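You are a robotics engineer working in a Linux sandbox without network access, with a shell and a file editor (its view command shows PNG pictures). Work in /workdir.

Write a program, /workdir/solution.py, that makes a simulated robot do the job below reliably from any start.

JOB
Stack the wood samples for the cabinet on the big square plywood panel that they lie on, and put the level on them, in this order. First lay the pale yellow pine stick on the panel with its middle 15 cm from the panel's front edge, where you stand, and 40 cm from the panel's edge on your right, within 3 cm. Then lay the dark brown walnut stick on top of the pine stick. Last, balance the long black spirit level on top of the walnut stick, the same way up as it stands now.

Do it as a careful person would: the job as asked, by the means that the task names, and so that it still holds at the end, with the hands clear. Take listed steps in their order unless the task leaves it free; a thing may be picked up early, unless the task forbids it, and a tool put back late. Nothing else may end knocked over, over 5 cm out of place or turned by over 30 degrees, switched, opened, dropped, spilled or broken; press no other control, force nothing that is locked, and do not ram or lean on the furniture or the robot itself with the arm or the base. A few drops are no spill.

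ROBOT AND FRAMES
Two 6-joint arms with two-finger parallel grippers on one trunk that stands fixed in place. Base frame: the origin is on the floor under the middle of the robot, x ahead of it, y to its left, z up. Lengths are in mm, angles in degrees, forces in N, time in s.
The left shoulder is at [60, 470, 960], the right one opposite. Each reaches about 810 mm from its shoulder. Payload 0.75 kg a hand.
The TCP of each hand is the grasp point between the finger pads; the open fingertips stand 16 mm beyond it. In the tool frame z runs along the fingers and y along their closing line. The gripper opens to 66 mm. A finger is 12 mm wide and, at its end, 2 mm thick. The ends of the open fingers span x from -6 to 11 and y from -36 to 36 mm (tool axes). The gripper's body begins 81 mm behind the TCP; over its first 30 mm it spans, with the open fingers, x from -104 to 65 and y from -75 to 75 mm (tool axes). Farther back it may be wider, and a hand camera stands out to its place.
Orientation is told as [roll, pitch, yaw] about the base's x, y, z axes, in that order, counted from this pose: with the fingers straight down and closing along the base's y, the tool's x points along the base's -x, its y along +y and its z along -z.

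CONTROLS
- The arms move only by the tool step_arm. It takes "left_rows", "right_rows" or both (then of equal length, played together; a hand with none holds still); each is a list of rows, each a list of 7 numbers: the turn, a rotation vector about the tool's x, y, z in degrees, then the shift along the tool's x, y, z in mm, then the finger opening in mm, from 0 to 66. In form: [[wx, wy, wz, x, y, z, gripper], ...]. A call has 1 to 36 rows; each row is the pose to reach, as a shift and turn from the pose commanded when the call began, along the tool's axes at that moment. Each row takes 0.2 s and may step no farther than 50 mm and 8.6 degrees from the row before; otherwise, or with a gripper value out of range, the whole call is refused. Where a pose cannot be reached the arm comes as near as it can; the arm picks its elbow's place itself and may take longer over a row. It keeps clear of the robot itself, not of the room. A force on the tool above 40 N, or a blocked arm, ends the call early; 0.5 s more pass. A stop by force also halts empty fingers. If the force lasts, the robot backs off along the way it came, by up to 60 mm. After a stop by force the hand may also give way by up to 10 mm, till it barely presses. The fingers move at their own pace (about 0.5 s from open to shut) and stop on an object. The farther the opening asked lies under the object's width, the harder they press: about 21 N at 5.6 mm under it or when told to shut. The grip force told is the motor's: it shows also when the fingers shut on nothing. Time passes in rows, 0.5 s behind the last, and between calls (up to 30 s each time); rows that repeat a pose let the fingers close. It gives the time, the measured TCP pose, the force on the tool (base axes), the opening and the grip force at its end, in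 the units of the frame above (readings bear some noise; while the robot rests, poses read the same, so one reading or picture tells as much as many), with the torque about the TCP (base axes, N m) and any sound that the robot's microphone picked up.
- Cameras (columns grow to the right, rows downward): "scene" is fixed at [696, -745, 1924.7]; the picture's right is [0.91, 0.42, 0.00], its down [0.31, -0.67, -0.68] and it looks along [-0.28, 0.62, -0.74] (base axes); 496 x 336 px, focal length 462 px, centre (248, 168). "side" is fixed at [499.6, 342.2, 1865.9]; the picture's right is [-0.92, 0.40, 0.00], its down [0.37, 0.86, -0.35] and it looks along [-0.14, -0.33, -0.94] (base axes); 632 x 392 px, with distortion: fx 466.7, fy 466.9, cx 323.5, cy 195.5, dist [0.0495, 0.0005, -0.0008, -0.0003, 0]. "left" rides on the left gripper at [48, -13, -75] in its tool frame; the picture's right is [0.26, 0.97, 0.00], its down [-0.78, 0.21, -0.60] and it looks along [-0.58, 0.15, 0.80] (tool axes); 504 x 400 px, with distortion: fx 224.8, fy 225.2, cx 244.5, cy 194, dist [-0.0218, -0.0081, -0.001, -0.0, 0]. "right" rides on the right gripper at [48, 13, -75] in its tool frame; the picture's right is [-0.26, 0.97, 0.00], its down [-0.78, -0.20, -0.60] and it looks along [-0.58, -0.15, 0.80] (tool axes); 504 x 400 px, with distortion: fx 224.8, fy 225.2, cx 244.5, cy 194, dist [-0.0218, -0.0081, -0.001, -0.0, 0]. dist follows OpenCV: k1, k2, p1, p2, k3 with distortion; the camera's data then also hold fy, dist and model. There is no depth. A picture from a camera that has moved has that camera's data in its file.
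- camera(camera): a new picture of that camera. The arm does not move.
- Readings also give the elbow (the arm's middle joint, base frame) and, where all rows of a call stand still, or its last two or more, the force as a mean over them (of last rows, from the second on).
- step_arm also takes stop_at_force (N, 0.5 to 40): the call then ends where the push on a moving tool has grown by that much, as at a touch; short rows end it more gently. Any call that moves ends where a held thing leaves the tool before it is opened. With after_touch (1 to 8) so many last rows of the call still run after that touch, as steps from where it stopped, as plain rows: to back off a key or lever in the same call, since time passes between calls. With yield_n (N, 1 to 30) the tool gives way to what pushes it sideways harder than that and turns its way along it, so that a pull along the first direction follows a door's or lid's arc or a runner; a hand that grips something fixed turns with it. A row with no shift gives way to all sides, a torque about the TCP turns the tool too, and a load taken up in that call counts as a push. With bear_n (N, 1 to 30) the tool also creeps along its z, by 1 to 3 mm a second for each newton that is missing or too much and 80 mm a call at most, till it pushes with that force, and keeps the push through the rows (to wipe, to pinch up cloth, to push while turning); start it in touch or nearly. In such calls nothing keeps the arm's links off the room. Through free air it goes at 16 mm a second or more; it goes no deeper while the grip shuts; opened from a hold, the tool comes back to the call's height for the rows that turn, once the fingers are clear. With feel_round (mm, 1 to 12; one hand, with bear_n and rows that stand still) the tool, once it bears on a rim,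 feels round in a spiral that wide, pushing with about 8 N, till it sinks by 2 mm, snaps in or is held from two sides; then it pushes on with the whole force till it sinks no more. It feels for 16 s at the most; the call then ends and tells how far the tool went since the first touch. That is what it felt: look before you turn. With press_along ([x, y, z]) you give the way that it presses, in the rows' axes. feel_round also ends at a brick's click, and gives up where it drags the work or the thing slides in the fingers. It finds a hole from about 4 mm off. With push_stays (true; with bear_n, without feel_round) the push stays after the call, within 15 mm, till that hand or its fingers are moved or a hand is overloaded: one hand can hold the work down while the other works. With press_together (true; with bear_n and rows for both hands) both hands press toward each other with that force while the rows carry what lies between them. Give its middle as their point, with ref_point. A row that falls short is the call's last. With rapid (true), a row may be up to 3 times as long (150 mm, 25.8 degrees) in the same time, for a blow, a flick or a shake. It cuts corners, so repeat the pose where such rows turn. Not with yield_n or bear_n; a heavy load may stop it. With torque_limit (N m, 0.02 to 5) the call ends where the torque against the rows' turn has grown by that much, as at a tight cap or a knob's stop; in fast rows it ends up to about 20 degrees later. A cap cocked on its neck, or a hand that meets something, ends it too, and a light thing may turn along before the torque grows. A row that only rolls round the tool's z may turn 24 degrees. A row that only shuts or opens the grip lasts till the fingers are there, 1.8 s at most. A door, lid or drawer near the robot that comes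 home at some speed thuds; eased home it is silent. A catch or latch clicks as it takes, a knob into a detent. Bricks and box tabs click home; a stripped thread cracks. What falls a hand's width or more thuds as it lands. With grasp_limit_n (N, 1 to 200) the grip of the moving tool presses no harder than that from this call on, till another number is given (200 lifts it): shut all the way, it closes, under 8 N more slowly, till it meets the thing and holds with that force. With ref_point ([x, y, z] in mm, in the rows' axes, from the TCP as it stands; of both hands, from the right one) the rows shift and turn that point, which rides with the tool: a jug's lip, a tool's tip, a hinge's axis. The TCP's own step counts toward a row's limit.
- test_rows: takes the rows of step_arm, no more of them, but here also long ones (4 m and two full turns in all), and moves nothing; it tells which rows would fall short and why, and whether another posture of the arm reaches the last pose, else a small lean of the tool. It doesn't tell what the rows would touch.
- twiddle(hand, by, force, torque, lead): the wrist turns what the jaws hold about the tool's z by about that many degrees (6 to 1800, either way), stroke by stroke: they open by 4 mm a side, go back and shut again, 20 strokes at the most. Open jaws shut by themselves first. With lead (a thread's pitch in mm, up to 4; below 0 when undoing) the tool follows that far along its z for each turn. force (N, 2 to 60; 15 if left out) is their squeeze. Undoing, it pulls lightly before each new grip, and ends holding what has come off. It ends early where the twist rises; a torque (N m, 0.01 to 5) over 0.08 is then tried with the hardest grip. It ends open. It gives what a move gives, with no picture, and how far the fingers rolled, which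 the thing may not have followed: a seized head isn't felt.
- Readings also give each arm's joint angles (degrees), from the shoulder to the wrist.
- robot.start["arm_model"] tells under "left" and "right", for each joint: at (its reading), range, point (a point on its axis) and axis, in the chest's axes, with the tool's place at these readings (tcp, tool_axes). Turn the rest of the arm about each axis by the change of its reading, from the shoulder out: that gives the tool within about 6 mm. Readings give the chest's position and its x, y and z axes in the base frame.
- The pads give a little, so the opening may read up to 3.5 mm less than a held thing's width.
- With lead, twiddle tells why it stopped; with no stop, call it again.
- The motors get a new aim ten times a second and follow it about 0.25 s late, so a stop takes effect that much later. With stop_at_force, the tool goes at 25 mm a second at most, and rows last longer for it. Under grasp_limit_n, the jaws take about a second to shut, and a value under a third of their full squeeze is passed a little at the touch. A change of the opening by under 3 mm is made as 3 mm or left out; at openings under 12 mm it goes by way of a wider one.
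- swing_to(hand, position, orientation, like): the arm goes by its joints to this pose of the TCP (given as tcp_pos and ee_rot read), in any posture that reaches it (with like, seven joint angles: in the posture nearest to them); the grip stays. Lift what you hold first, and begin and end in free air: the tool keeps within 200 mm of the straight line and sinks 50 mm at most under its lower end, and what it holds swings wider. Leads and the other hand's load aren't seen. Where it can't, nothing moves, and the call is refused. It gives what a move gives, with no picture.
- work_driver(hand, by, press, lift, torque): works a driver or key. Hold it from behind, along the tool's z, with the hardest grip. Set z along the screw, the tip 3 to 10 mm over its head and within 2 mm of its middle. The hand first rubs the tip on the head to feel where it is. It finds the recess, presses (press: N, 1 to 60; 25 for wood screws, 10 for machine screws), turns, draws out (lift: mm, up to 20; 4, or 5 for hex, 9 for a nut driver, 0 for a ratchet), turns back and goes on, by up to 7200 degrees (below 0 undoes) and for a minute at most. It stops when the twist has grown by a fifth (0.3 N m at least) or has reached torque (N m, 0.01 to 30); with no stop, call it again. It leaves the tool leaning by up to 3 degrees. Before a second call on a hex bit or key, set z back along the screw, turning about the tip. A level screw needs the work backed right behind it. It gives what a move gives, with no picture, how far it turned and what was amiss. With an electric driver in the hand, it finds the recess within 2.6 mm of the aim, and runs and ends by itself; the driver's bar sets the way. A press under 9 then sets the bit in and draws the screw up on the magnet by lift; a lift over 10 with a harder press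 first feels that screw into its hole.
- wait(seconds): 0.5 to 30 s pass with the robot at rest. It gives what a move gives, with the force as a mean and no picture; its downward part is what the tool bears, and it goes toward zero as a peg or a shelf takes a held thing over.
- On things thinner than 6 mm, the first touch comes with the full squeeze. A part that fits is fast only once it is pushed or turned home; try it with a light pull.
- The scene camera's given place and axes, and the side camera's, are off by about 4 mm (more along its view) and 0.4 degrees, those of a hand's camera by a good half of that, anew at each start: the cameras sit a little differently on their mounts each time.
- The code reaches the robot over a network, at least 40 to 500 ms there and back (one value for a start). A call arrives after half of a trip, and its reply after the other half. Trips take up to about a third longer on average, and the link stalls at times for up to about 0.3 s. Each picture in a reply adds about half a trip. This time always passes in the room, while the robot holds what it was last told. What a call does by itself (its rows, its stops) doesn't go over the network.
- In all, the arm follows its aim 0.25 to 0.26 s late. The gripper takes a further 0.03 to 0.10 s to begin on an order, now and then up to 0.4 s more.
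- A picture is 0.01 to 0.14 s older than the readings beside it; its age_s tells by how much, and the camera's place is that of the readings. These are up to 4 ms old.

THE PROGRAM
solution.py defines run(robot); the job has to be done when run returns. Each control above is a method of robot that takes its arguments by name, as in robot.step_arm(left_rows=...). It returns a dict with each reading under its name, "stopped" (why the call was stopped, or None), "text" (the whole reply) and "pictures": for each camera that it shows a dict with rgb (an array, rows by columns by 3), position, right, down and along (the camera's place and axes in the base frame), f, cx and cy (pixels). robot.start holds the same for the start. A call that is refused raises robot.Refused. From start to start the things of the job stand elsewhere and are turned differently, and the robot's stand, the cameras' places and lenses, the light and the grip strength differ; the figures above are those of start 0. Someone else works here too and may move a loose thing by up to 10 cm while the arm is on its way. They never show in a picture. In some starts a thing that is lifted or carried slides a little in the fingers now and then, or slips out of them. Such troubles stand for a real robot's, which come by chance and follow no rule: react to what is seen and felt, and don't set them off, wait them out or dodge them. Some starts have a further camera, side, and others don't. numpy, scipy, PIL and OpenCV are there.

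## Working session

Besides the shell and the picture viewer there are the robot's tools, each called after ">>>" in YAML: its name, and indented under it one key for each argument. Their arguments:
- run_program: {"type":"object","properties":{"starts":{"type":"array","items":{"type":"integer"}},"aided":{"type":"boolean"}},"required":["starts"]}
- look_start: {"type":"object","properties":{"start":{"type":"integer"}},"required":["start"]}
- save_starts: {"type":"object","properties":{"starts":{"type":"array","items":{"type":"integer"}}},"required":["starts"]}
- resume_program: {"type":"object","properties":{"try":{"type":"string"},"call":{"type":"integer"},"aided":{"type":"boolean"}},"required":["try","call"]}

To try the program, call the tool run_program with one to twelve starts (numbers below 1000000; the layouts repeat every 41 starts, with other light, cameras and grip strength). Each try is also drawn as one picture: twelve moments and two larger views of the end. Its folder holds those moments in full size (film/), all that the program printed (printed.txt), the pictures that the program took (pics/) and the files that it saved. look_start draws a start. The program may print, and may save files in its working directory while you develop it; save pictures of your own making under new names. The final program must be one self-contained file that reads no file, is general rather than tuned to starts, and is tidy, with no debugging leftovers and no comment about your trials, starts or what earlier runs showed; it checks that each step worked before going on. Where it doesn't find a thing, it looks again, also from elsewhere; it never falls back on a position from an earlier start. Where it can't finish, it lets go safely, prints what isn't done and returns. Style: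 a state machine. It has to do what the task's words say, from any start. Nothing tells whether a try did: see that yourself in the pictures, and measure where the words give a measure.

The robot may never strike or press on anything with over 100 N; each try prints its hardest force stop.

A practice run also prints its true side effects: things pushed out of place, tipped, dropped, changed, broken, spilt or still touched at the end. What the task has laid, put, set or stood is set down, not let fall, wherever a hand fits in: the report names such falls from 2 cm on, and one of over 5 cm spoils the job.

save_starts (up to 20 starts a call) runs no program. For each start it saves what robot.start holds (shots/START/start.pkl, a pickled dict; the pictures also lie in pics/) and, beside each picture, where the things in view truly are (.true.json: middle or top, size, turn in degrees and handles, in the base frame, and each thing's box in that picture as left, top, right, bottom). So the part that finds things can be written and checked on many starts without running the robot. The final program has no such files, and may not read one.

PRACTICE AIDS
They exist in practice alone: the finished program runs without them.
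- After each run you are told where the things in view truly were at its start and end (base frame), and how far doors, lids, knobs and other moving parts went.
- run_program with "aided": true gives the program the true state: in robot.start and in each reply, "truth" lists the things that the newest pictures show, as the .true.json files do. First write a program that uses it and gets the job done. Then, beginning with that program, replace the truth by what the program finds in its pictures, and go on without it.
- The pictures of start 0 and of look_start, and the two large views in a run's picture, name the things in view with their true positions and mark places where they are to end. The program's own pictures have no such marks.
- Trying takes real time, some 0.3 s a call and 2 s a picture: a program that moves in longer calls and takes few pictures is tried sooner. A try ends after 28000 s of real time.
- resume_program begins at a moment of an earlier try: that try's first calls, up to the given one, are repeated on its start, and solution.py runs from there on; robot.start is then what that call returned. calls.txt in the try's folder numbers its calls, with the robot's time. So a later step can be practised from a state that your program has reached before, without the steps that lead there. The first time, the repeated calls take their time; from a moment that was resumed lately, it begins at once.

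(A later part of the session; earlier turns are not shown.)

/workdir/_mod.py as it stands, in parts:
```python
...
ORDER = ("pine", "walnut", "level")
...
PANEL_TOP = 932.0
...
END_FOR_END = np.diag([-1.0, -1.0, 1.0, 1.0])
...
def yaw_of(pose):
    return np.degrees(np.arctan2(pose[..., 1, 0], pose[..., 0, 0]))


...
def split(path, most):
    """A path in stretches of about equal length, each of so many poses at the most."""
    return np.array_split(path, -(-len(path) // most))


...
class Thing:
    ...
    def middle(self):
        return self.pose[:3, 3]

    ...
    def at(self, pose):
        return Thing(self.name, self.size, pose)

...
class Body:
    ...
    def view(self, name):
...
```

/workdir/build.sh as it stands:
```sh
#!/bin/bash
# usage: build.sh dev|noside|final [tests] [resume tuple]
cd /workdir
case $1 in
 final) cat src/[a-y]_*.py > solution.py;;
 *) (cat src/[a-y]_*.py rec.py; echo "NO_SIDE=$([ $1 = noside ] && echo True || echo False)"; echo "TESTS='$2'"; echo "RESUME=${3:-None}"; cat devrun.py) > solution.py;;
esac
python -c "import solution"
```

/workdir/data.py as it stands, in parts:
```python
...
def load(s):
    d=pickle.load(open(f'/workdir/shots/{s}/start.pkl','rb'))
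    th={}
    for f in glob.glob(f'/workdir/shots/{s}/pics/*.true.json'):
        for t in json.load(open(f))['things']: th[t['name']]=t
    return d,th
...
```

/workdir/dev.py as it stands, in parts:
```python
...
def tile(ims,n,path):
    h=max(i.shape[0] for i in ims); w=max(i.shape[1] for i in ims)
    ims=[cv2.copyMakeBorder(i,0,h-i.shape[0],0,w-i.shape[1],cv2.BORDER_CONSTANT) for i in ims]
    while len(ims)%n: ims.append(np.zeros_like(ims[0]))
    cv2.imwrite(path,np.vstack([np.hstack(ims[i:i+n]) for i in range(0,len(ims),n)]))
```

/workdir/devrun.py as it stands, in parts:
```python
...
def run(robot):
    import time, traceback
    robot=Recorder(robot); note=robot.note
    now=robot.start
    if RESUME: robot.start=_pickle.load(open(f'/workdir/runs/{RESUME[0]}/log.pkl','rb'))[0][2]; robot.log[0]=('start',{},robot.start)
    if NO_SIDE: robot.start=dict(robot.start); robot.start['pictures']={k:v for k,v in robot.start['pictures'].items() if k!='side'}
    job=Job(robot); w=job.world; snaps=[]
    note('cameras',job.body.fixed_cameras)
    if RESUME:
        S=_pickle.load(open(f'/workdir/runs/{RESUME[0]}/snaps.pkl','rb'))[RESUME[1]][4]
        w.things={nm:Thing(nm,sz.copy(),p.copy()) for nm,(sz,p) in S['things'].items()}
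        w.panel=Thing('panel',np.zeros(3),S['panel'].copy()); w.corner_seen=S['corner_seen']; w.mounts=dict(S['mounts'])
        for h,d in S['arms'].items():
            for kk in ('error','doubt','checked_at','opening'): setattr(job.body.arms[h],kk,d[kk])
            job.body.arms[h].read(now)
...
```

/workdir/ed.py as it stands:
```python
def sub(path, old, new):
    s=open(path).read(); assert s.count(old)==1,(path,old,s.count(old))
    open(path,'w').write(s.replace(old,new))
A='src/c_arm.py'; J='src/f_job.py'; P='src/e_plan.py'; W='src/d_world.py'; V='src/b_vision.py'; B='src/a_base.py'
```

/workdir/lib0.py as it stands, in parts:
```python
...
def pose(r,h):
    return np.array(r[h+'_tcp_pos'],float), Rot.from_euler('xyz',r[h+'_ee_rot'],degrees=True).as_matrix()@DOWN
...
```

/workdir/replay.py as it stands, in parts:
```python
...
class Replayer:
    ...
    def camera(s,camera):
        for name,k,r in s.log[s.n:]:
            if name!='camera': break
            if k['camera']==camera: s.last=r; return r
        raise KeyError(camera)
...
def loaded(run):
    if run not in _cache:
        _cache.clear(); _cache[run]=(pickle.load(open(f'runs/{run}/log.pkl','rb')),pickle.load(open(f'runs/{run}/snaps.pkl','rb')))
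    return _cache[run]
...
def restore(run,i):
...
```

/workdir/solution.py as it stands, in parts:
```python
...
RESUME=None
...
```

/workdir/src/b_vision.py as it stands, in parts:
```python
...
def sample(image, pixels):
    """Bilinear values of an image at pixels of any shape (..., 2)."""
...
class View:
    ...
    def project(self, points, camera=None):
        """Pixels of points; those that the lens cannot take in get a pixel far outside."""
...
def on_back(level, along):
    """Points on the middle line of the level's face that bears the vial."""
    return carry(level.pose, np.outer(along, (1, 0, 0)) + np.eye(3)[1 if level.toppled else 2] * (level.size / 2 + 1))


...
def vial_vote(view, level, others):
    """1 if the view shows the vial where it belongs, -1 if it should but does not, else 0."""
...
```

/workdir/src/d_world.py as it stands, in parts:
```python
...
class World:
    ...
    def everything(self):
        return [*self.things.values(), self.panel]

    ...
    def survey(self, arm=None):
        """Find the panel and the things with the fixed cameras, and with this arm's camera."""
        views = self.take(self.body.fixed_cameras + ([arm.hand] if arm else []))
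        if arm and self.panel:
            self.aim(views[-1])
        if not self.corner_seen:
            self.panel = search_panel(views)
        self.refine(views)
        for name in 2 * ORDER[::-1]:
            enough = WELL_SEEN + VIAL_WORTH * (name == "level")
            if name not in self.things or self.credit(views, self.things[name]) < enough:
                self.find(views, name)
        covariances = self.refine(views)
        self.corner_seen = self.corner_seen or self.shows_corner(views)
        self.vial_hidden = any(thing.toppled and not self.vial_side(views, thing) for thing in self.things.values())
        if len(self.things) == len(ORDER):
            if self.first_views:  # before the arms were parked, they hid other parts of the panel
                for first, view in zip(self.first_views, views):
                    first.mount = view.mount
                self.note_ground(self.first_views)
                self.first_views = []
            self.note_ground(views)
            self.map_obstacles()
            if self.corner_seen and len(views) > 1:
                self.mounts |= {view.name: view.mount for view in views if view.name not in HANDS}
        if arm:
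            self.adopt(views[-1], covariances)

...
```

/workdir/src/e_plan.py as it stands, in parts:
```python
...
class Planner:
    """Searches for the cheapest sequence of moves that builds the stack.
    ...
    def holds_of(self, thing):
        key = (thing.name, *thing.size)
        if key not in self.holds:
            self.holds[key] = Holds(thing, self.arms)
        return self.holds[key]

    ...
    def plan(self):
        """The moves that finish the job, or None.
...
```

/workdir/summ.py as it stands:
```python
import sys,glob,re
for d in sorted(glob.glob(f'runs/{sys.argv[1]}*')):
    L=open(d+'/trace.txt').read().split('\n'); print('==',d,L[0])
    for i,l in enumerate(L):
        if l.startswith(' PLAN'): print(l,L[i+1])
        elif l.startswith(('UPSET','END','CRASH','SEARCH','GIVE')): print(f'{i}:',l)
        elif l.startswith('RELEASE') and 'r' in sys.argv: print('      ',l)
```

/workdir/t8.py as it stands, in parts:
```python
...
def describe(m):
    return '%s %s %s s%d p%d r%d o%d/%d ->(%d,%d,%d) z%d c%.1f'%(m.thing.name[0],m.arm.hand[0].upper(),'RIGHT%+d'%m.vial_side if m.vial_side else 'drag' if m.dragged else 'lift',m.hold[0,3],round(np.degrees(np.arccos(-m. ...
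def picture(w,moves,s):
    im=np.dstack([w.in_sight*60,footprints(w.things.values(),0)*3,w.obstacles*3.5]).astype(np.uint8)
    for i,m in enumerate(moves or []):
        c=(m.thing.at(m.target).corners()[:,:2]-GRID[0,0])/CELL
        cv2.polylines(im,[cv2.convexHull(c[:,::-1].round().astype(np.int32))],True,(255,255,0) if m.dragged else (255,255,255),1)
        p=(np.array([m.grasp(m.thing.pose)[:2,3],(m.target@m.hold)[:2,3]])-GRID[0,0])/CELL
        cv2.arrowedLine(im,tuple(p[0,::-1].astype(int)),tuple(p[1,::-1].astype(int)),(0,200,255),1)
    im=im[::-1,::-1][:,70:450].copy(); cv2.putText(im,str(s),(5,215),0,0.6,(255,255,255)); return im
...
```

```bash
cd /workdir; cat > e5.py <<'EOF'
from ed import *
sub('devrun.py','''    now=robot.start
''','''    now=robot.start
    global RESUME
    if isinstance(RESUME,list): RESUME=min(RESUME,key=lambda r: abs(r[2]-now['time_s']))
''')
EOF
python e5.py; cat > res.py <<'EOF'
"""res.py dev|noside tests RUN:snap ... -> builds a resumable program and prints the call numbers"""
import sys,pickle,subprocess
L=[]
for spec in sys.argv[3:]:
    run,i=spec.split(':'); i=int(i)
    log=pickle.load(open(f'runs/{run}/log.pkl','rb')); n=pickle.load(open(f'runs/{run}/snaps.pkl','rb'))[i][1]
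    L.append((run,i,log[n-1][2]['time_s'])); print(run,'call',n-1,'t',L[-1][2])
subprocess.run(['./build.sh',sys.argv[1],sys.argv[2],repr(L)])
EOF
for s in 82 83 84 86; do grep -A22 "test: toppled" runs/020_start$s/trace.txt | grep "SURVEY\[" | cut -c1-30; done
```

```text
 SURVEY[20] 6.3s corner True g
 SURVEY[21] 3.0s corner True g
 SURVEY[22] 7.6s corner True g
 SURVEY[23] 3.5s corner True g
 SURVEY[19] 8.6s corner True g
 SURVEY[20] 3.7s corner True g
 SURVEY[21] 9.6s corner True g
 SURVEY[22] 9.9s corner True g
 SURVEY[22] 8.8s corner True g
 SURVEY[23] 3.7s corner True g
 SURVEY[24] 4.4s corner True g
 SURVEY[23] 6.7s corner True g
 SURVEY[24] 3.1s corner True g
 SURVEY[25] 7.5s corner True g
 SURVEY[26] 8.0s corner True g
```

```bash
cd /workdir; export OMP_NUM_THREADS=1; cat > t27.py <<'EOF'
"""survey of a snapshot with the level forgotten, then plan"""
from replay import *
from t8 import describe,picture
import time
ims=[]
for spec in sys.argv[1:]:
    run,i=spec.split(':')
    w,go,T,name=restore(run,int(i)); w.things.pop('level',None)
    t0=time.time(); go()
    print(spec,'%.1fs'%(time.time()-t0),{n:(t.middle,float(t.size[1]),round(float(yaw_of(t.pose)),1)) for n,t in w.things.items()},T['level'].middle,yaw_of(T['level'].pose),'hidden',w.vial_hidden)
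    if len(w.things)==3:
        P=Planner(w); t0=time.time(); moves=P.plan(); print('   %.1fs'%(time.time()-t0),[describe(m) for m in moves or []])
        ims.append(cv2.resize(picture(w,moves,0),None,fx=2,fy=2,interpolation=0))
if ims: tile(ims,2,'v/a.png')
EOF
python t27.py 020_start82:20 020_start83:19 020_start84:22 020_start86:23 020_start85:21 019_start66:4 018_start66:6 017_start69:19 2>&1 | tail -20
```

```text
020_start82:20 4.7s {'walnut': (array([400.9,  72.9, 993.2]), 32.0, -20.2), 'pine': (array([400.9,  72.2, 955. ]), 39.0, -19.5), 'level': (array([539.3, 288.2, 944. ]), 46.0, 101.1)} [541. 280. 944.] -79.0 hidden True
   3.7s []
020_start83:19 6.6s {'walnut': (array([401.8, -28. , 993.4]), 32.0, 87.1), 'pine': (array([404.9, -30.5, 955.1]), 39.0, -91.5), 'level': (array([ 497.8, -113.5,  944. ]), 46.0, 99.3)} [ 500. -116.  944.] 99.0 hidden True
   1.8s ['l R drag s-206 p18 r0 o66/66 ->(500,0,90) z0 c1.0', 'l L lift s-36 p34 r0 o66/66 ->(430,650,45) z117 c2.9', 'l L RIGHT-1 s0 p0 r18 o66/66 ->(408,671,45) z0 c1.0']
020_start84:22 6.6s {'walnut': (array([453. , -77.3, 993.2]), 32.0, 39.8), 'pine': (array([451.8, -77.8, 955. ]), 39.0, 39.6), 'level': (array([ 593.5, -296.5,  944. ]), 46.0, 76.7)} [ 596. -295.  944.] 77.0 hidden True
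   1.2s ['l R drag s-206 p0 r0 o66/66 ->(465,-350,45) z0 c1.0', 'l R RIGHT+1 s0 p12 r-18 o66/66 ->(486,-371,44) z0 c1.4']
020_start86:23 6.2s {'walnut': (array([398.6,  20.7, 993.2]), 32.0, -49.6), 'pine': (array([397. ,  19.7, 954.9]), 39.0, -49.8), 'level': (array([435. , 154.1, 944. ]), 46.0, 149.9)} [437. 155. 944.] 150.0 hidden True
   4.2s ['l L drag s-206 p0 r0 o66/66 ->(535,50,-75) z0 c1.0', 'l L drag s-206 p0 r0 o66/66 ->(465,100,-45) z0 c1.0', 'l L drag s-206 p0 r0 o66/66 ->(465,150,-45) z0 c0.9', 'l L RIGHT-1 s-36 p12 r18 o66/66 ->(486,171,-45) z0 c1.3']
020_start85:21 6.9s {'walnut': (array([418. , -88.3, 971.2]), 32.0, 15.6), 'pine': (array([399.6,  17.1, 955. ]), 39.0, 85.5), 'level': (array([476.9, -94.6, 944. ]), 46.0, 78.2)} [478. -94. 944.] -102.0 hidden False
   1.7s []
019_start66:4 6.1s {'walnut': (array([405.8, -78.7, 993.2]), 32.0, 31.4), 'pine': (array([406.2, -80.3, 954.9]), 39.0, 31.1), 'level': (array([ 483.9, -286.5,  944. ]), 46.0, 57.8)} [ 482. -285.  944.] 58.00000000000001 hidden True
   1.4s ['l R drag s0 p0 r0 o66/66 ->(430,-350,0) z0 c1.0', 'l R RIGHT+1 s0 p0 r-18 o66/66 ->(430,-380,0) z0 c1.0']
018_start66:6 4.9s {'walnut': (array([405.8, -78.8, 993.2]), 32.0, 31.3), 'pine': (array([406.4, -80.5, 954.9]), 39.0, 31.0)} [ 570. -198.  944.] 67.0 hidden False
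017_start69:19 6.3s {'walnut': (array([446.2,  12.1, 993.3]), 32.0, -50.1), 'pine': (array([448.6,  12.6, 955. ]), 39.0, -50.5)} [683. -13. 944.] -96.00000000000001 hidden False
```

View /workdir/v/a.png

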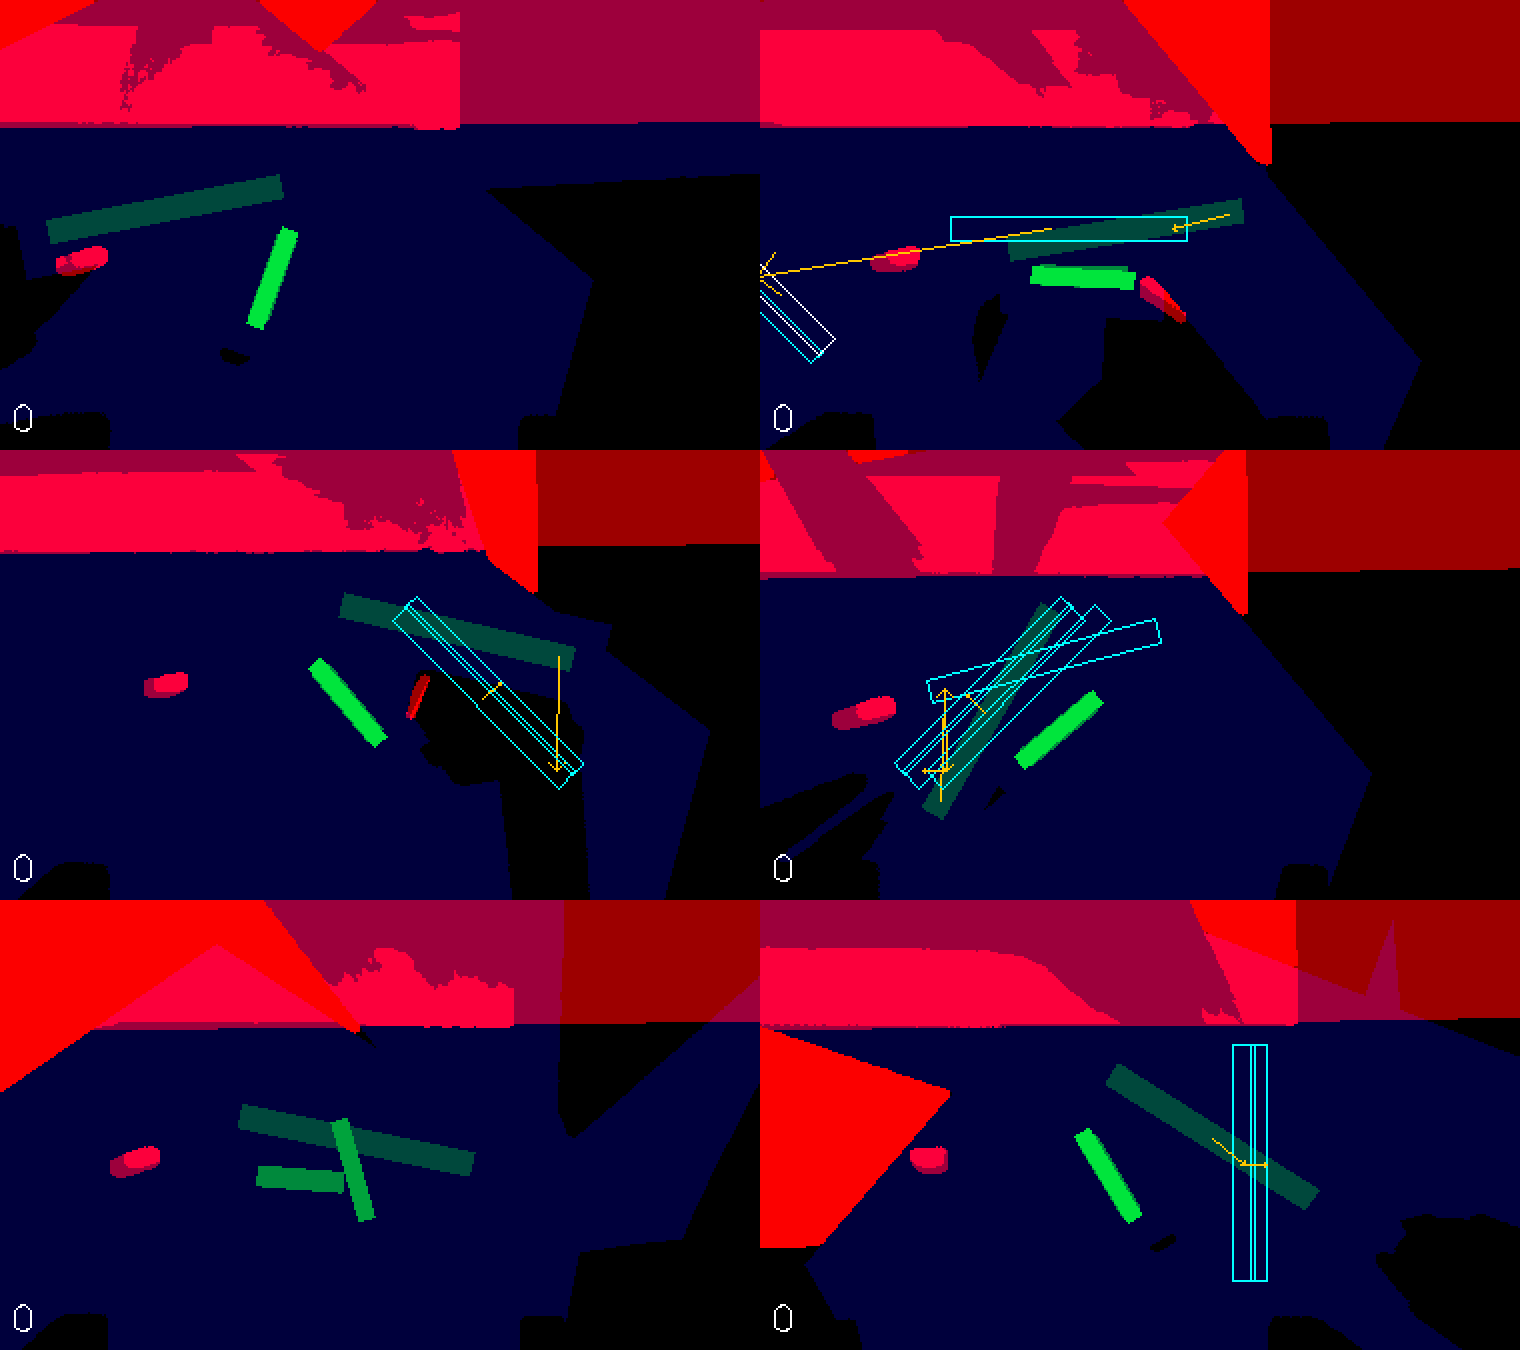

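```bash
cd /workdir; export OMP_NUM_THREADS=1; cat > e6.py <<'EOF'
from ed import *
sub(W,'''        if len(self.things) == len(ORDER):
            if self.first_views:''','''        overlooking = all(view.camera[2, 3] > PANEL_TOP + 320 for view in views)
        if len(self.things) == len(ORDER) and overlooking:
            if self.first_views:''')
EOF
python e6.py; cat > t29.py <<'EOF'
from replay import *
from t8 import describe,picture
run,i=sys.argv[1].split(':')
w,go,T,name=restore(run,int(i)); go(); L=w.things['level']
w2,go,T,name=restore(run,int(i)+1); w2.things['level']=L; go(); w=w2
P=Planner(w); sh=P.shifting; n=[0]
def shifting(things,name,onward,site):
    r=sh(things,name,onward,site); n[0]+=1
    if n[0]==1:
        sp=P.holds_of(L).spots[:,0]; m=onward<1.9
        print(m.sum(),[(int(p[0,3]),int(p[1,3]),int(round(yaw_of(p)))) for p in sp[m]][:60])
    if n[0]<6: print(things['level'].middle,[describe(m) for m in r])
    return r
P.shifting=shifting
moves=P.plan(); print([describe(m) for m in moves or []])
EOF
python t29.py 020_start82:20
```

```text
18 [(360, 650, 60), (395, -200, 45), (395, -150, 45), (395, 650, 45), (395, 650, 60), (430, -250, 15), (430, -200, 15), (430, -200, 30), (430, -200, 45), (430, -150, 30), (430, -150, 45), (430, -100, 45), (430, 600, 45), (430, 650, 30), (430, 650, 45), (465, -200, 45), (465, -150, 45), (465, 650, 45)]
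[539.1 288.1 944. ] ['l L drag s-36 p12 r0 o66/66 ->(570,300,-75) z0 c1.0', 'l L drag s-36 p0 r0 o66/66 ->(535,450,-90) z0 c1.0', 'l L lift s0 p0 r0 o66/66 ->(430,650,45) z117 c1.6', 'l L lift s0 p12 r0 o66/66 ->(570,350,-75) z42 c1.1']
['l L lift s0 p0 r0 o66/66 ->(430,650,45) z117 c1.6', 'l L RIGHT+1 s0 p12 r-18 o66/66 ->(451,628,45) z0 c1.1']
```

```bash
cd /workdir; python res.py noside "" 020_start82:21 020_start83:20 020_start84:23 020_start86:24
```

```text
020_start82 call 146 t 190.5
020_start83 call 149 t 204.4
020_start84 call 184 t 250.6
020_start86 call 173 t 228.8
```

>>> resume_program:
  try: "020_start82"
  call: 146
  aided: true

```text
start 82: the program ran to its end; ended at 457 s after 120 calls; force stops 0; side effects: level tipped; picture: runs/021_start82/film.png
truly, at the start (base frame, mm): pine offcut middle [397.0, 200.0, 955.0], turned -90.0 degrees; square plywood panel middle [1014.0, 439.0, 926.0], turned -89.0 degrees; walnut offcut middle [367.0, -26.0, 947.0], turned -175.0 degrees; spirit level middle [594.0, 38.0, 955.0], turned -82.0 degrees; tape measure middle [450.0, 430.0, 965.0], turned -90.0 degrees
truly, at the end (base frame, mm): pine offcut middle [404.0, 65.0, 955.0], turned -109.0 degrees; square plywood panel middle [1014.0, 439.0, 926.0], turned -89.0 degrees; walnut offcut middle [403.0, 66.0, 993.0], turned 160.0 degrees; spirit level middle [487.0, 252.0, 955.0], turned -81.0 degrees; tape measure middle [428.0, 428.0, 965.0], turned -81.0 degrees
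Not done: the level does not rest on the walnut stick. The last trouble was that no way was found to bring the things to the stack.
```

>>> resume_program:
  try: "020_start83"
  call: 149
  aided: true

```text
start 83: the program ran to its end; ended at 414 s after 124 calls; force stops 0; side effects: none; picture: runs/022_start83/film.png
truly, at the start (base frame, mm): pine offcut middle [356.0, 210.0, 955.0], turned -90.0 degrees; square plywood panel middle [1014.0, 339.0, 926.0], turned -89.0 degrees; walnut offcut middle [380.0, -168.0, 947.0], turned -124.0 degrees; spirit level middle [521.0, -123.0, 955.0], turned 98.0 degrees; tape measure middle [450.0, 330.0, 965.0], turned -90.0 degrees
truly, at the end (base frame, mm): pine offcut middle [407.0, -30.0, 955.0], turned 179.0 degrees; square plywood panel middle [1014.0, 339.0, 926.0], turned -89.0 degrees; walnut offcut middle [404.0, -27.0, 993.0], turned -93.0 degrees; spirit level middle [403.0, -22.0, 1031.0], turned 87.0 degrees; tape measure middle [450.0, 330.0, 965.0], turned -90.0 degrees
```

>>> resume_program:
  try: "020_start84"
  call: 184
  aided: true

```text
start 84: the program ran to its end; ended at 413 s after 109 calls; force stops 0; side effects: none; picture: runs/023_start84/film.png
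truly, at the start (base frame, mm): pine offcut middle [551.0, 207.0, 955.0], turned -90.0 degrees; square plywood panel middle [1064.0, 289.0, 926.0], turned -89.0 degrees; walnut offcut middle [468.0, -207.0, 947.0], turned 158.0 degrees; spirit level middle [626.0, -91.0, 955.0], turned 82.0 degrees
truly, at the end (base frame, mm): pine offcut middle [455.0, -76.0, 955.0], turned 129.0 degrees; square plywood panel middle [1064.0, 289.0, 926.0], turned -89.0 degrees; walnut offcut middle [456.0, -74.0, 993.0], turned -140.0 degrees; spirit level middle [457.0, -73.0, 1031.0], turned 40.0 degrees
```

>>> resume_program:
  try: "020_start86"
  call: 173
  aided: true

```text
start 86: the program ran to its end; ended at 448 s after 160 calls; force stops 0; side effects: none; picture: runs/024_start86/film.png
truly, at the start (base frame, mm): pine offcut middle [366.0, 268.0, 955.0], turned -90.0 degrees; square plywood panel middle [1014.0, 389.0, 926.0], turned -89.0 degrees; walnut offcut middle [366.0, -68.0, 947.0], turned 55.0 degrees; spirit level middle [561.0, -84.0, 955.0], turned 95.0 degrees; tape measure middle [450.0, 380.0, 965.0], turned -90.0 degrees
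truly, at the end (base frame, mm): pine offcut middle [401.0, 20.0, 955.0], turned -140.0 degrees; square plywood panel middle [1014.0, 389.0, 926.0], turned -89.0 degrees; walnut offcut middle [400.0, 22.0, 993.0], turned 130.0 degrees; spirit level middle [404.0, 21.0, 1031.0], turned 130.0 degrees; tape measure middle [450.0, 380.0, 965.0], turned -90.0 degrees
```

```bash
cd /workdir; python summ.py 02[1-4] | cut -c1-200 | awk '!/SEARCH/ || ++n<100' | uniq -f1 | head -90; sed -n '/PLAN 0\|PLAN 1/,$p' runs/021_start82/trace.txt | cut -c1-210 | head -70
```

```text
== runs/021_start82 cameras ['scene']
4: SEARCH 
 PLAN 1.3s     level L RIGHT+1 s-36 p12 r-18 o66/66 (539,287,-78)->(508,281,-78) z0 c1.7
64: SEARCH 
 PLAN 1.2s     level L RIGHT+1 s0 p12 r-18 o66/66 (487,258,-78)->(457,252,-78) z0 c1.2
91: UPSET the level is not in the fingers
102: SEARCH 
 PLAN 2.0s     
114: SEARCH 
 PLAN 2.4s     
126: SEARCH 
 PLAN 2.5s     
133: SEARCH 
 PLAN 2.0s     
145: SEARCH 
 PLAN 2.2s     
157: SEARCH 
 PLAN 2.1s     
164: SEARCH 
165: GIVE_UP 
166: END moves 2 upsets 1
== runs/022_start83 cameras ['scene']
4: SEARCH 
 PLAN 1.6s     level R drag s-206 p0 r0 o66/66 (497,-112,99)->(430,-300,45) z0 c1.1
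 PLAN 1.3s     level R RIGHT+1 s0 p12 r-18 o66/66 (423,-300,46)->(445,-321,46) z0 c1.1
 PLAN 1.3s     level R lift s0 p34 r0 o54/54 (432,-316,43)->(403,-28,87) z118 c1.6
159: END moves 3 upsets 0
== runs/023_start84 cameras ['scene']
4: SEARCH 
 PLAN 1.4s     level R drag s-206 p0 r0 o66/66 (593,-296,76)->(465,-350,29) z0 c1.0
48: SEARCH 
 PLAN 1.1s     level R RIGHT+1 s0 p12 r-18 o66/66 (463,-352,30)->(478,-378,30) z0 c1.0
 PLAN 1.1s     level R lift s0 p24 r0 o54/54 (479,-384,30)->(453,-76,40) z118 c1.4
141: END moves 3 upsets 0
== runs/024_start86 cameras ['scene']
4: SEARCH 
 PLAN 1.3s     level L lift s0 p0 r0 o66/66 (435,153,-30)->(430,650,45) z117 c1.6
35: UPSET the left arm stopped: stopped in row 6 (left hand): the held thing left the tool; the commanded pose is now the measured one
47: SEARCH 
 PLAN 1.3s     level L lift s0 p12 r0 o66/66 (435,155,-30)->(430,650,45) z117 c1.6
 PLAN 1.2s     level L RIGHT+1 s0 p12 r-18 o66/66 (427,653,45)->(449,631,45) z0 c1.1
 PLAN 1.3s     level L lift s-18 p24 r0 o54/54 (444,632,46)->(398,21,-49) z118 c1.7
204: END moves 4 upsets 1
 PLAN 1.3s
    level L RIGHT+1 s-36 p12 r-18 o66/66 (539,287,-78)->(508,281,-78) z0 c1.7
APPROACH 
   #10 t215 l n8 g66 [392.2, 440.0, 1129.0] [-14.1, -7.2, -39.6] F [-13.6, -0.4, -9.5] w 66.1 0.0   
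   #11 t218 l n8 g66 [488.3, 324.9, 1099.7] [-21.1, -15.5, -74.0] F [-22.0, 3.8, -11.2] w 66.1 0.1   
   #12 t219 l n5 g66 [525.5, 318.1, 1048.3] [-21.4, -15.7, -74.3] F [-10.9, 1.0, -1.8] w 66.1 0.0   
 LOOK[3] 0.5s [] err [-2.1 10.2 -2.9  3.8 -1.8 -1.1] sd [1.3 2.3 1.2 0.2 0.3 0.3] w(400,73,993|-20.0) p(401,73,955|-19.7) l(539,288,944|-78.8)  TRUTH p(404,65,955|-19.0 t0.0) w(403,66,993|160.0 t0.0) l(541,280,
   #15 t222 l n6 g66 [549.5, 315.7, 986.2] [-21.1, -14.7, -73.2] F [1.7, 0.5, 5.5] w 66.1 0.0   
 LOOK[4] 0.2s [] err [-3.4 12.4 -2.1  4.1 -2.0 -1.4] sd [1.5 2.5 0.7 0.2 0.4 0.3] w(401,73,993|-20.0) p(401,72,955|-19.7) l(539,287,944|-78.5)  TRUTH p(404,65,955|-19.0 t0.0) w(403,66,993|160.0 t0.0) l(541,280,
   #17 t223 l n2 g66 [548.5, 313.6, 982.1] [-21.4, -14.5, -73.2] F [8.5, -0.3, 6.7] w 66.1 0.0   
GRASP 
   #18 t224 l n3 g66 [546.0, 312.5, 966.0] [-21.5, -14.9, -72.2] F [29.0, -2.3, 11.6] w 66.1 0.0   
   #19 t225 l n3 g66 [541.7, 312.4, 965.8] [-20.7, -15.5, -72.6] F [29.4, -2.2, 14.3] w 66.1 0.1   
   #20 t226 l n2 g66 [540.2, 311.7, 966.0] [-20.8, -15.0, -72.8] F [-13.0, 4.5, 3.5] w 66.1 0.1   
   #21 t228 l n2 g66 [540.7, 311.7, 965.9] [-21.1, -14.8, -72.8] F [-16.7, 5.0, 8.7] w 65.5 0.0   
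   #22 t228 l n2 g66 [540.7, 311.7, 965.0] [-20.8, -14.9, -72.7] F [20.1, 1.1, 26.1] w 65.0 0.1   
   #23 t230 l n4 g0 [541.3, 311.4, 963.3] [-20.8, -15.1, -72.7] F [-14.5, 5.2, 12.0] w 50.2 29.8   
STAND_UP 
   #24 t232 l n5 g0 [539.0, 310.8, 965.2] [-22.7, -13.9, -72.5] F [-23.9, 6.0, -3.4] w 49.6 28.5   
   #25 t233 l n5 g0 [539.7, 309.4, 968.6] [-22.5, -13.9, -72.3] F [-0.1, 0.6, -2.8] w 48.4 24.6   
   #26 t235 l n4 g0 [541.7, 308.9, 968.6] [-22.1, -14.6, -72.4] F [33.6, -6.7, 0.6] w 48.1 24.2   
   #27 t237 l n4 g0 [541.4, 311.9, 980.3] [-21.1, -15.1, -72.4] F [29.3, -5.0, -0.9] w 47.6 28.0   
   #28 t239 l n10 g0 [526.2, 309.9, 987.9] [6.1, -15.7, -78.7] F [23.2, -4.4, -1.8] w 47.3 28.1   
   #29 t242 l n11 g0 [509.0, 305.4, 988.8] [33.8, -12.8, -83.7] F [18.5, -6.8, -3.3] w 47.3 28.0   
   #30 t245 l n10 g0 [493.8, 298.9, 987.5] [61.2, -10.2, -87.9] F [12.0, -5.6, -4.9] w 47.3 26.9   
   #31 t246 l n2 g0 [492.6, 300.7, 985.2] [60.7, -9.5, -87.7] F [8.5, -4.3, -4.1] w 47.3 27.4   
SET_DOWN [ 1.3 18.7  4.2  0.3  0.1 -0.0]
   #32 t247 l n3 g0 [493.6, 301.7, 986.3] [61.3, -10.0, -87.6] F [4.6, -3.6, -0.6] w 47.3 28.1   
   #33 t248 l n3 g0 [493.4, 301.6, 986.0] [61.5, -10.3, -87.7] F [2.7, -1.5, 0.8] w 47.3 27.6   
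   #34 t249 l n3 g0 [492.9, 302.8, 984.6] [61.8, -10.5, -87.8] F [0.8, -0.9, 3.1] w 47.3 27.1   
   #35 t250 l n3 g0 [493.3, 302.6, 982.9] [61.9, -10.5, -87.7] F [0.8, 1.0, 3.4] w 47.3 27.7   
   #36 t252 l n3 g0 [493.7, 302.4, 979.2] [61.9, -10.5, -87.8] F [0.3, 1.5, 4.1] w 47.3 27.6   
   #37 t253 l n3 g0 [493.0, 303.4, 976.3] [61.8, -10.5, -87.6] F [1.2, 0.9, 3.3] w 47.3 27.6   
   #38 t254 l n3 g0 [493.6, 302.7, 973.4] [61.8, -10.5, -87.6] F [2.0, 1.0, 2.8] w 47.3 27.2   
   #39 t255 l n3 g0 [493.3, 302.5, 970.7] [61.8, -10.5, -87.5] F [3.0, 0.6, 3.4] w 47.3 27.7   
   #40 t256 l n3 g0 [493.9, 301.6, 967.3] [61.9, -10.7, -87.5] F [2.2, 0.9, 4.6] w 47.3 27.3   
   #41 t258 l n3 g0 [493.9, 301.4, 964.0] [61.9, -11.3, -87.3] F [4.0, -1.2, 4.9] w 47.3 28.3   
   #42 t259 l n3 g0 [493.7, 300.5, 964.8] [62.6, -10.9, -87.9] F [-0.8, -0.8, 10.7] w 47.3 27.3   
RELEASE [ 1.9  0.2 -0.3  1.9 -0.2  1.6]
   #43 t260 l n4 g66 [495.5, 300.8, 969.1] [63.3, -10.7, -87.9] F [-4.5, 2.2, 7.9] w 64.7 0.1   
   #44 t263 l n9 g66 [454.0, 302.9, 970.6] [61.4, -10.0, -87.3] F [12.6, -7.0, -5.7] w 66.1 0.0   
   #45 t264 l n5 g66 [451.9, 306.3, 995.5] [61.0, -9.3, -86.8] F [0.4, -1.1, -9.4] w 66.1 0.1   
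INSPECT 
   #46 t266 l n7 g66 [451.4, 304.5, 1072.2] [61.0, -9.5, -87.2] F [2.8, -0.4, -9.1] w 66.1 0.1   
   #47 t270 l n15 g66 [504.1, 304.7, 1115.1] [-1.7, -16.7, -77.2] F [-21.2, 3.6, -13.4] w 66.1 0.1   
 SURVEY[5] 8.9s corner True goal [401.7  74.9] w(401,73,993|-19.9) p(401,73,955|-19.8)  TRUTH p(404,65,955|-19.0 t0.0) w(403,66,993|160.0 t0.0) l(500,254,955|-79.0 t180.0)
SURVEY 
   #50 t282 l n13 g66 [223.9, 587.8, 1148.0] [-5.2, 2.2, 1.0] F [9.3, 5.9, 6.2] w 66.1 0.0   
 SURVEY[6] 4.7s corner True goal [401.8  74.9] w(402,72,993|-20.0) p(401,73,955|-19.6)  TRUTH p(404,65,955|-19.0 t0.0) w(403,66,993|160.0 t0.0) l(500,254,955|-79.0 t180.0)
PLAN 
SEARCH 
   #52 t289 r n6 g66 [261.8, -452.0, 1219.3] [1.8, -10.5, 26.9] F [-6.9, -0.8, -12.6] w 66.1 0.0   
 SURVEY[7] 12.6s corner True goal [401.8  74.9] w(401,72,993|-20.0) p(401,73,955|-19.6) l(485,270,944|101.2)  TRUTH p(404,65,955|-19.0 t0.0) w(403,66,993|160.0 t0.0) l(500,254,955|-79.0 t180.0)
   #55 t304 r n6 g66 [225.8, -600.8, 1153.6] [1.1, 1.6, 2.3] F [1.1, 0.2, 6.7] w 66.1 0.0   
PLAN 
SEARCH 
   #56 t306 l n11 g66 [418.1, 244.6, 1099.9] [-2.6, 2.7, 12.2] F [-14.9, 9.6, -11.0] w 66.1 0.1   
 SURVEY[8] 0.7s corner True goal [401.8  74.9] w(402,72,993|-20.0) p(394,75,955|-18.6) l(488,259,944|-78.7)  TRUTH p(404,65,955|-19.0 t0.0) w(403,66,993|160.0 t0.0) l(500,254,955|-79.0 t180.0)
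   #59 t310 l n12 g66 [224.1, 595.6, 1154.6] [-4.1, 0.9, 1.1] F [-1.2, -3.0, -9.9] w 66.1 0.1   
PLAN 
 PLAN 1.2s
    level L RIGHT+1 s0 p12 r-18 o66/66 (487,258,-78)->(457,252,-78) z0 c1.2
APPROACH 
   #60 t314 l n8 g66 [379.5, 419.0, 1121.7] [-12.7, -6.9, -38.9] F [-11.5, 1.6, -6.2] w 66.1 0.0   
   #61 t316 l n8 g66 [482.4, 272.2, 1093.7] [-20.2, -14.1, -73.2] F [-21.4, 6.5, -11.2] w 66.1 0.1   
   #62 t317 l n4 g66 [515.6, 259.6, 1042.7] [-20.5, -14.2, -73.7] F [-26.1, 8.0, -7.8] w 66.1 0.1   
 LOOK[9] 0.6s [] err [-2.5 10.1 -4.0  3.5 -2.1 -1.1] sd [1.2 1.1 1.1 0.2 0.2 0.3] w(400,73,993|-20.0) p(400,73,955|-19.1) l(487,258,944|-78.8)  TRUTH p(404,65,955|-19.0 t0.0) w(403,66,993|160.0 t0.0) l(500,254,
   #65 t320 l n5 g66 [506.3, 249.9, 967.6] [-23.0, -13.0, -72.8] F [27.7, -8.3, 2.7] w 66.1 0.0   
   #66 t321 l n3 g66 [502.4, 250.7, 986.8] [-21.1, -14.4, -73.5] F [25.2, -7.6, 3.9] w 66.1 0.0   
 LOOK[10] 0.3s [] err [-4.4 11.5 -5.4  3.6 -2.2 -1.8] sd [1.3 1.8 1.5 0.4 0.4 0.4] w(401,73,993|-20.0) p(401,72,955|-19.2) l(487,258,944|-78.3)  TRUTH p(404,65,955|-19.0 t0.0) w(403,66,993|160.0 t0.0) l(500,254
```

```bash
cd /workdir; export OMP_NUM_THREADS=1; head -9 runs/021_start82/trace.txt | cut -c1-220; cat > t30.py <<'EOF'
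from replay import *
ims=[]
for spec in sys.argv[1:]:
    run,i=spec.split(':')
    w,go,T,name=restore(run,int(i)); go(); L=w.things.get('level')
    if L is None: print(spec,'none'); continue
    for v in w.views:
        im=(255*(v.rgb[...,::-1]/255)**0.7).astype(np.uint8); c=v.project(L.middle[None])[0]
        out=[]
        for t in (L,L.at(L.pose@END_FOR_END)):
            pts=on_back(t,np.linspace(-30,30,13)); px=v.project(pts); out.append((vial_vote(v,t,w.everything()),sample(v.classes['vial'],px).round(1).tolist()))
        print(spec,v.name,out)
        if c[0]<-100: continue
        M=np.array([[6,0,240-6*c[0]],[0,6,200-6*c[1]]]); a=cv2.warpAffine(im,M,(480,400),flags=cv2.INTER_NEAREST); b=cv2.warpAffine((255*np.dstack([v.classes['level']*.4,v.classes['vial'],1-v.clear])).astype(np.uint8),M,(480,400),flags=cv2.INTER_NEAREST)
        for t,col in ((L,(0,0,255)),(L.at(L.pose@END_FOR_END),(255,100,0))):
            for p in v.project(on_back(t,np.linspace(-30,30,13))):
                q=M@[*p,1]; cv2.circle(a,(int(q[0]),int(q[1])),1,col,-1); cv2.circle(b,(int(q[0]),int(q[1])),1,col,-1)
        ims+=[a,b]
tile(ims,4,'v/a.png')
EOF
python t30.py 021_start82:1 021_start82:2 022_start83:2 023_start84:1 024_start86:2
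```

```text
cameras ['scene']
SURVEY 
 SURVEY[0] 4.6s corner True goal [401.8  75.0] w(401,73,993|-20.0) p(401,73,955|-19.6)  TRUTH p(404,65,955|-19.0 t0.0) w(403,66,993|160.0 t0.0) l(541,280,944|-79.0 t90.0)
PLAN 
SEARCH 
   #2 t197 r n6 g66 [259.7, -451.5, 1220.8] [1.3, -10.2, 26.6] F [-6.5, -1.7, -12.6] w 66.1 0.1   
 SURVEY[1] 5.7s corner True goal [401.8  74.9] w(401,73,993|-20.0) p(402,73,955|-19.6) l(539,288,944|101.2)  TRUTH p(404,65,955|-19.0 t0.0) w(403,66,993|160.0 t0.0) l(541,280,944|-79.0 t90.0)
   #5 t205 r n6 g66 [227.1, -599.8, 1153.8] [1.3, 1.6, 2.2] F [0.0, 1.2, 4.6] w 66.1 0.0   
PLAN 
021_start82:1 scene [(0, [0.0, 0.0, 0.0, 0.0, 0.0, 0.0, 0.0, 0.0, 0.0, 0.0, 0.0, 0.0, 0.0]), (0, [0.0, 0.0, 0.0, 0.0, 0.0, 0.0, 0.0, 0.0, 0.0, 0.0, 0.0, 0.0, 0.0])]
021_start82:1 right [(0, [0.0, 0.0, 0.0, 0.0, 0.0, 0.0, 0.0, 0.0, 0.0, 0.0, 0.0, 0.0, 0.0]), (0, [0.0, 0.0, 0.0, 0.0, 0.0, 0.0, 0.0, 0.0, 0.0, 0.0, 0.0, 0.0, 0.0])]
021_start82:2 scene [(0, [0.0, 0.0, 0.0, 0.0, 0.0, 0.0, 0.0, 0.0, 0.0, 0.0, 0.0, 0.0, 0.0]), (0, [0.0, 0.0, 0.0, 0.0, 0.0, 0.0, 0.0, 0.0, 0.0, 0.0, 0.0, 0.0, 0.0])]
021_start82:2 left [(0, [0.0, 0.0, 0.0, 0.0, 0.0, 0.0, 0.0, 0.0, 0.0, 0.0, 0.0, 0.0, 0.0]), (-1, [0.0, 0.0, 0.0, 0.0, 0.0, 0.0, 0.0, 0.0, 0.0, 0.0, 0.0, 0.0, 0.0])]
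022_start83:2 scene [(0, [0.0, 0.0, 0.0, 0.0, 0.0, 0.0, 0.0, 0.0, 0.0, 0.0, 0.0, 0.0, 0.0]), (0, [0.0, 0.0, 0.0, 0.0, 0.0, 0.0, 0.0, 0.0, 0.0, 0.0, 0.0, 0.0, 0.0])]
022_start83:2 right [(0, [0.0, 0.0, 0.0, 0.20000000298023224, 0.20000000298023224, 0.20000000298023224, 0.10000000149011612, 0.10000000149011612, 0.0, 0.0, 0.0, 0.0, 0.0]), (0, [0.0, 0.0, 0.0, 0.0, 0.0, 0.0, 0.0, 0.0, 0.0, 0.0, 0.0, 0.0, 0.0])]
023_start84:1 scene [(0, [0.0, 0.0, 0.0, 0.0, 0.0, 0.0, 0.0, 0.0, 0.0, 0.0, 0.0, 0.0, 0.0]), (0, [0.0, 0.0, 0.0, 0.0, 0.0, 0.0, 0.0, 0.0, 0.0, 0.0, 0.0, 0.0, 0.0])]
023_start84:1 right [(1, [0.0, 0.0, 0.0, 0.5, 0.8999999761581421, 0.6000000238418579, 0.800000011920929, 0.6000000238418579, 0.699999988079071, 0.4000000059604645, 0.0, 0.0, 0.0]), (0, [0.0, 0.0, 0.0, 0.0, 0.0, 0.0, 0.0, 0.0, 0.0, 0.0, 0.0, 0.0, 0.0])]
024_start86:2 scene [(0, [0.0, 0.0, 0.0, 0.0, 0.0, 0.0, 0.0, 0.0, 0.0, 0.0, 0.0, 0.0, 0.0]), (0, [0.0, 0.0, 0.0, 0.0, 0.0, 0.0, 0.0, 0.0, 0.0, 0.0, 0.0, 0.0, 0.0])]
024_start86:2 left [(1, [0.0, 0.0, 0.10000000149011612, 1.0, 1.0, 1.0, 1.0, 1.0, 1.0, 1.0, 0.0, 0.0, 0.0]), (0, [0.0, 0.0, 0.0, 0.0, 0.0, 0.0, 0.0, 0.0, 0.0, 0.0, 0.0, 0.0, 0.0])]
```

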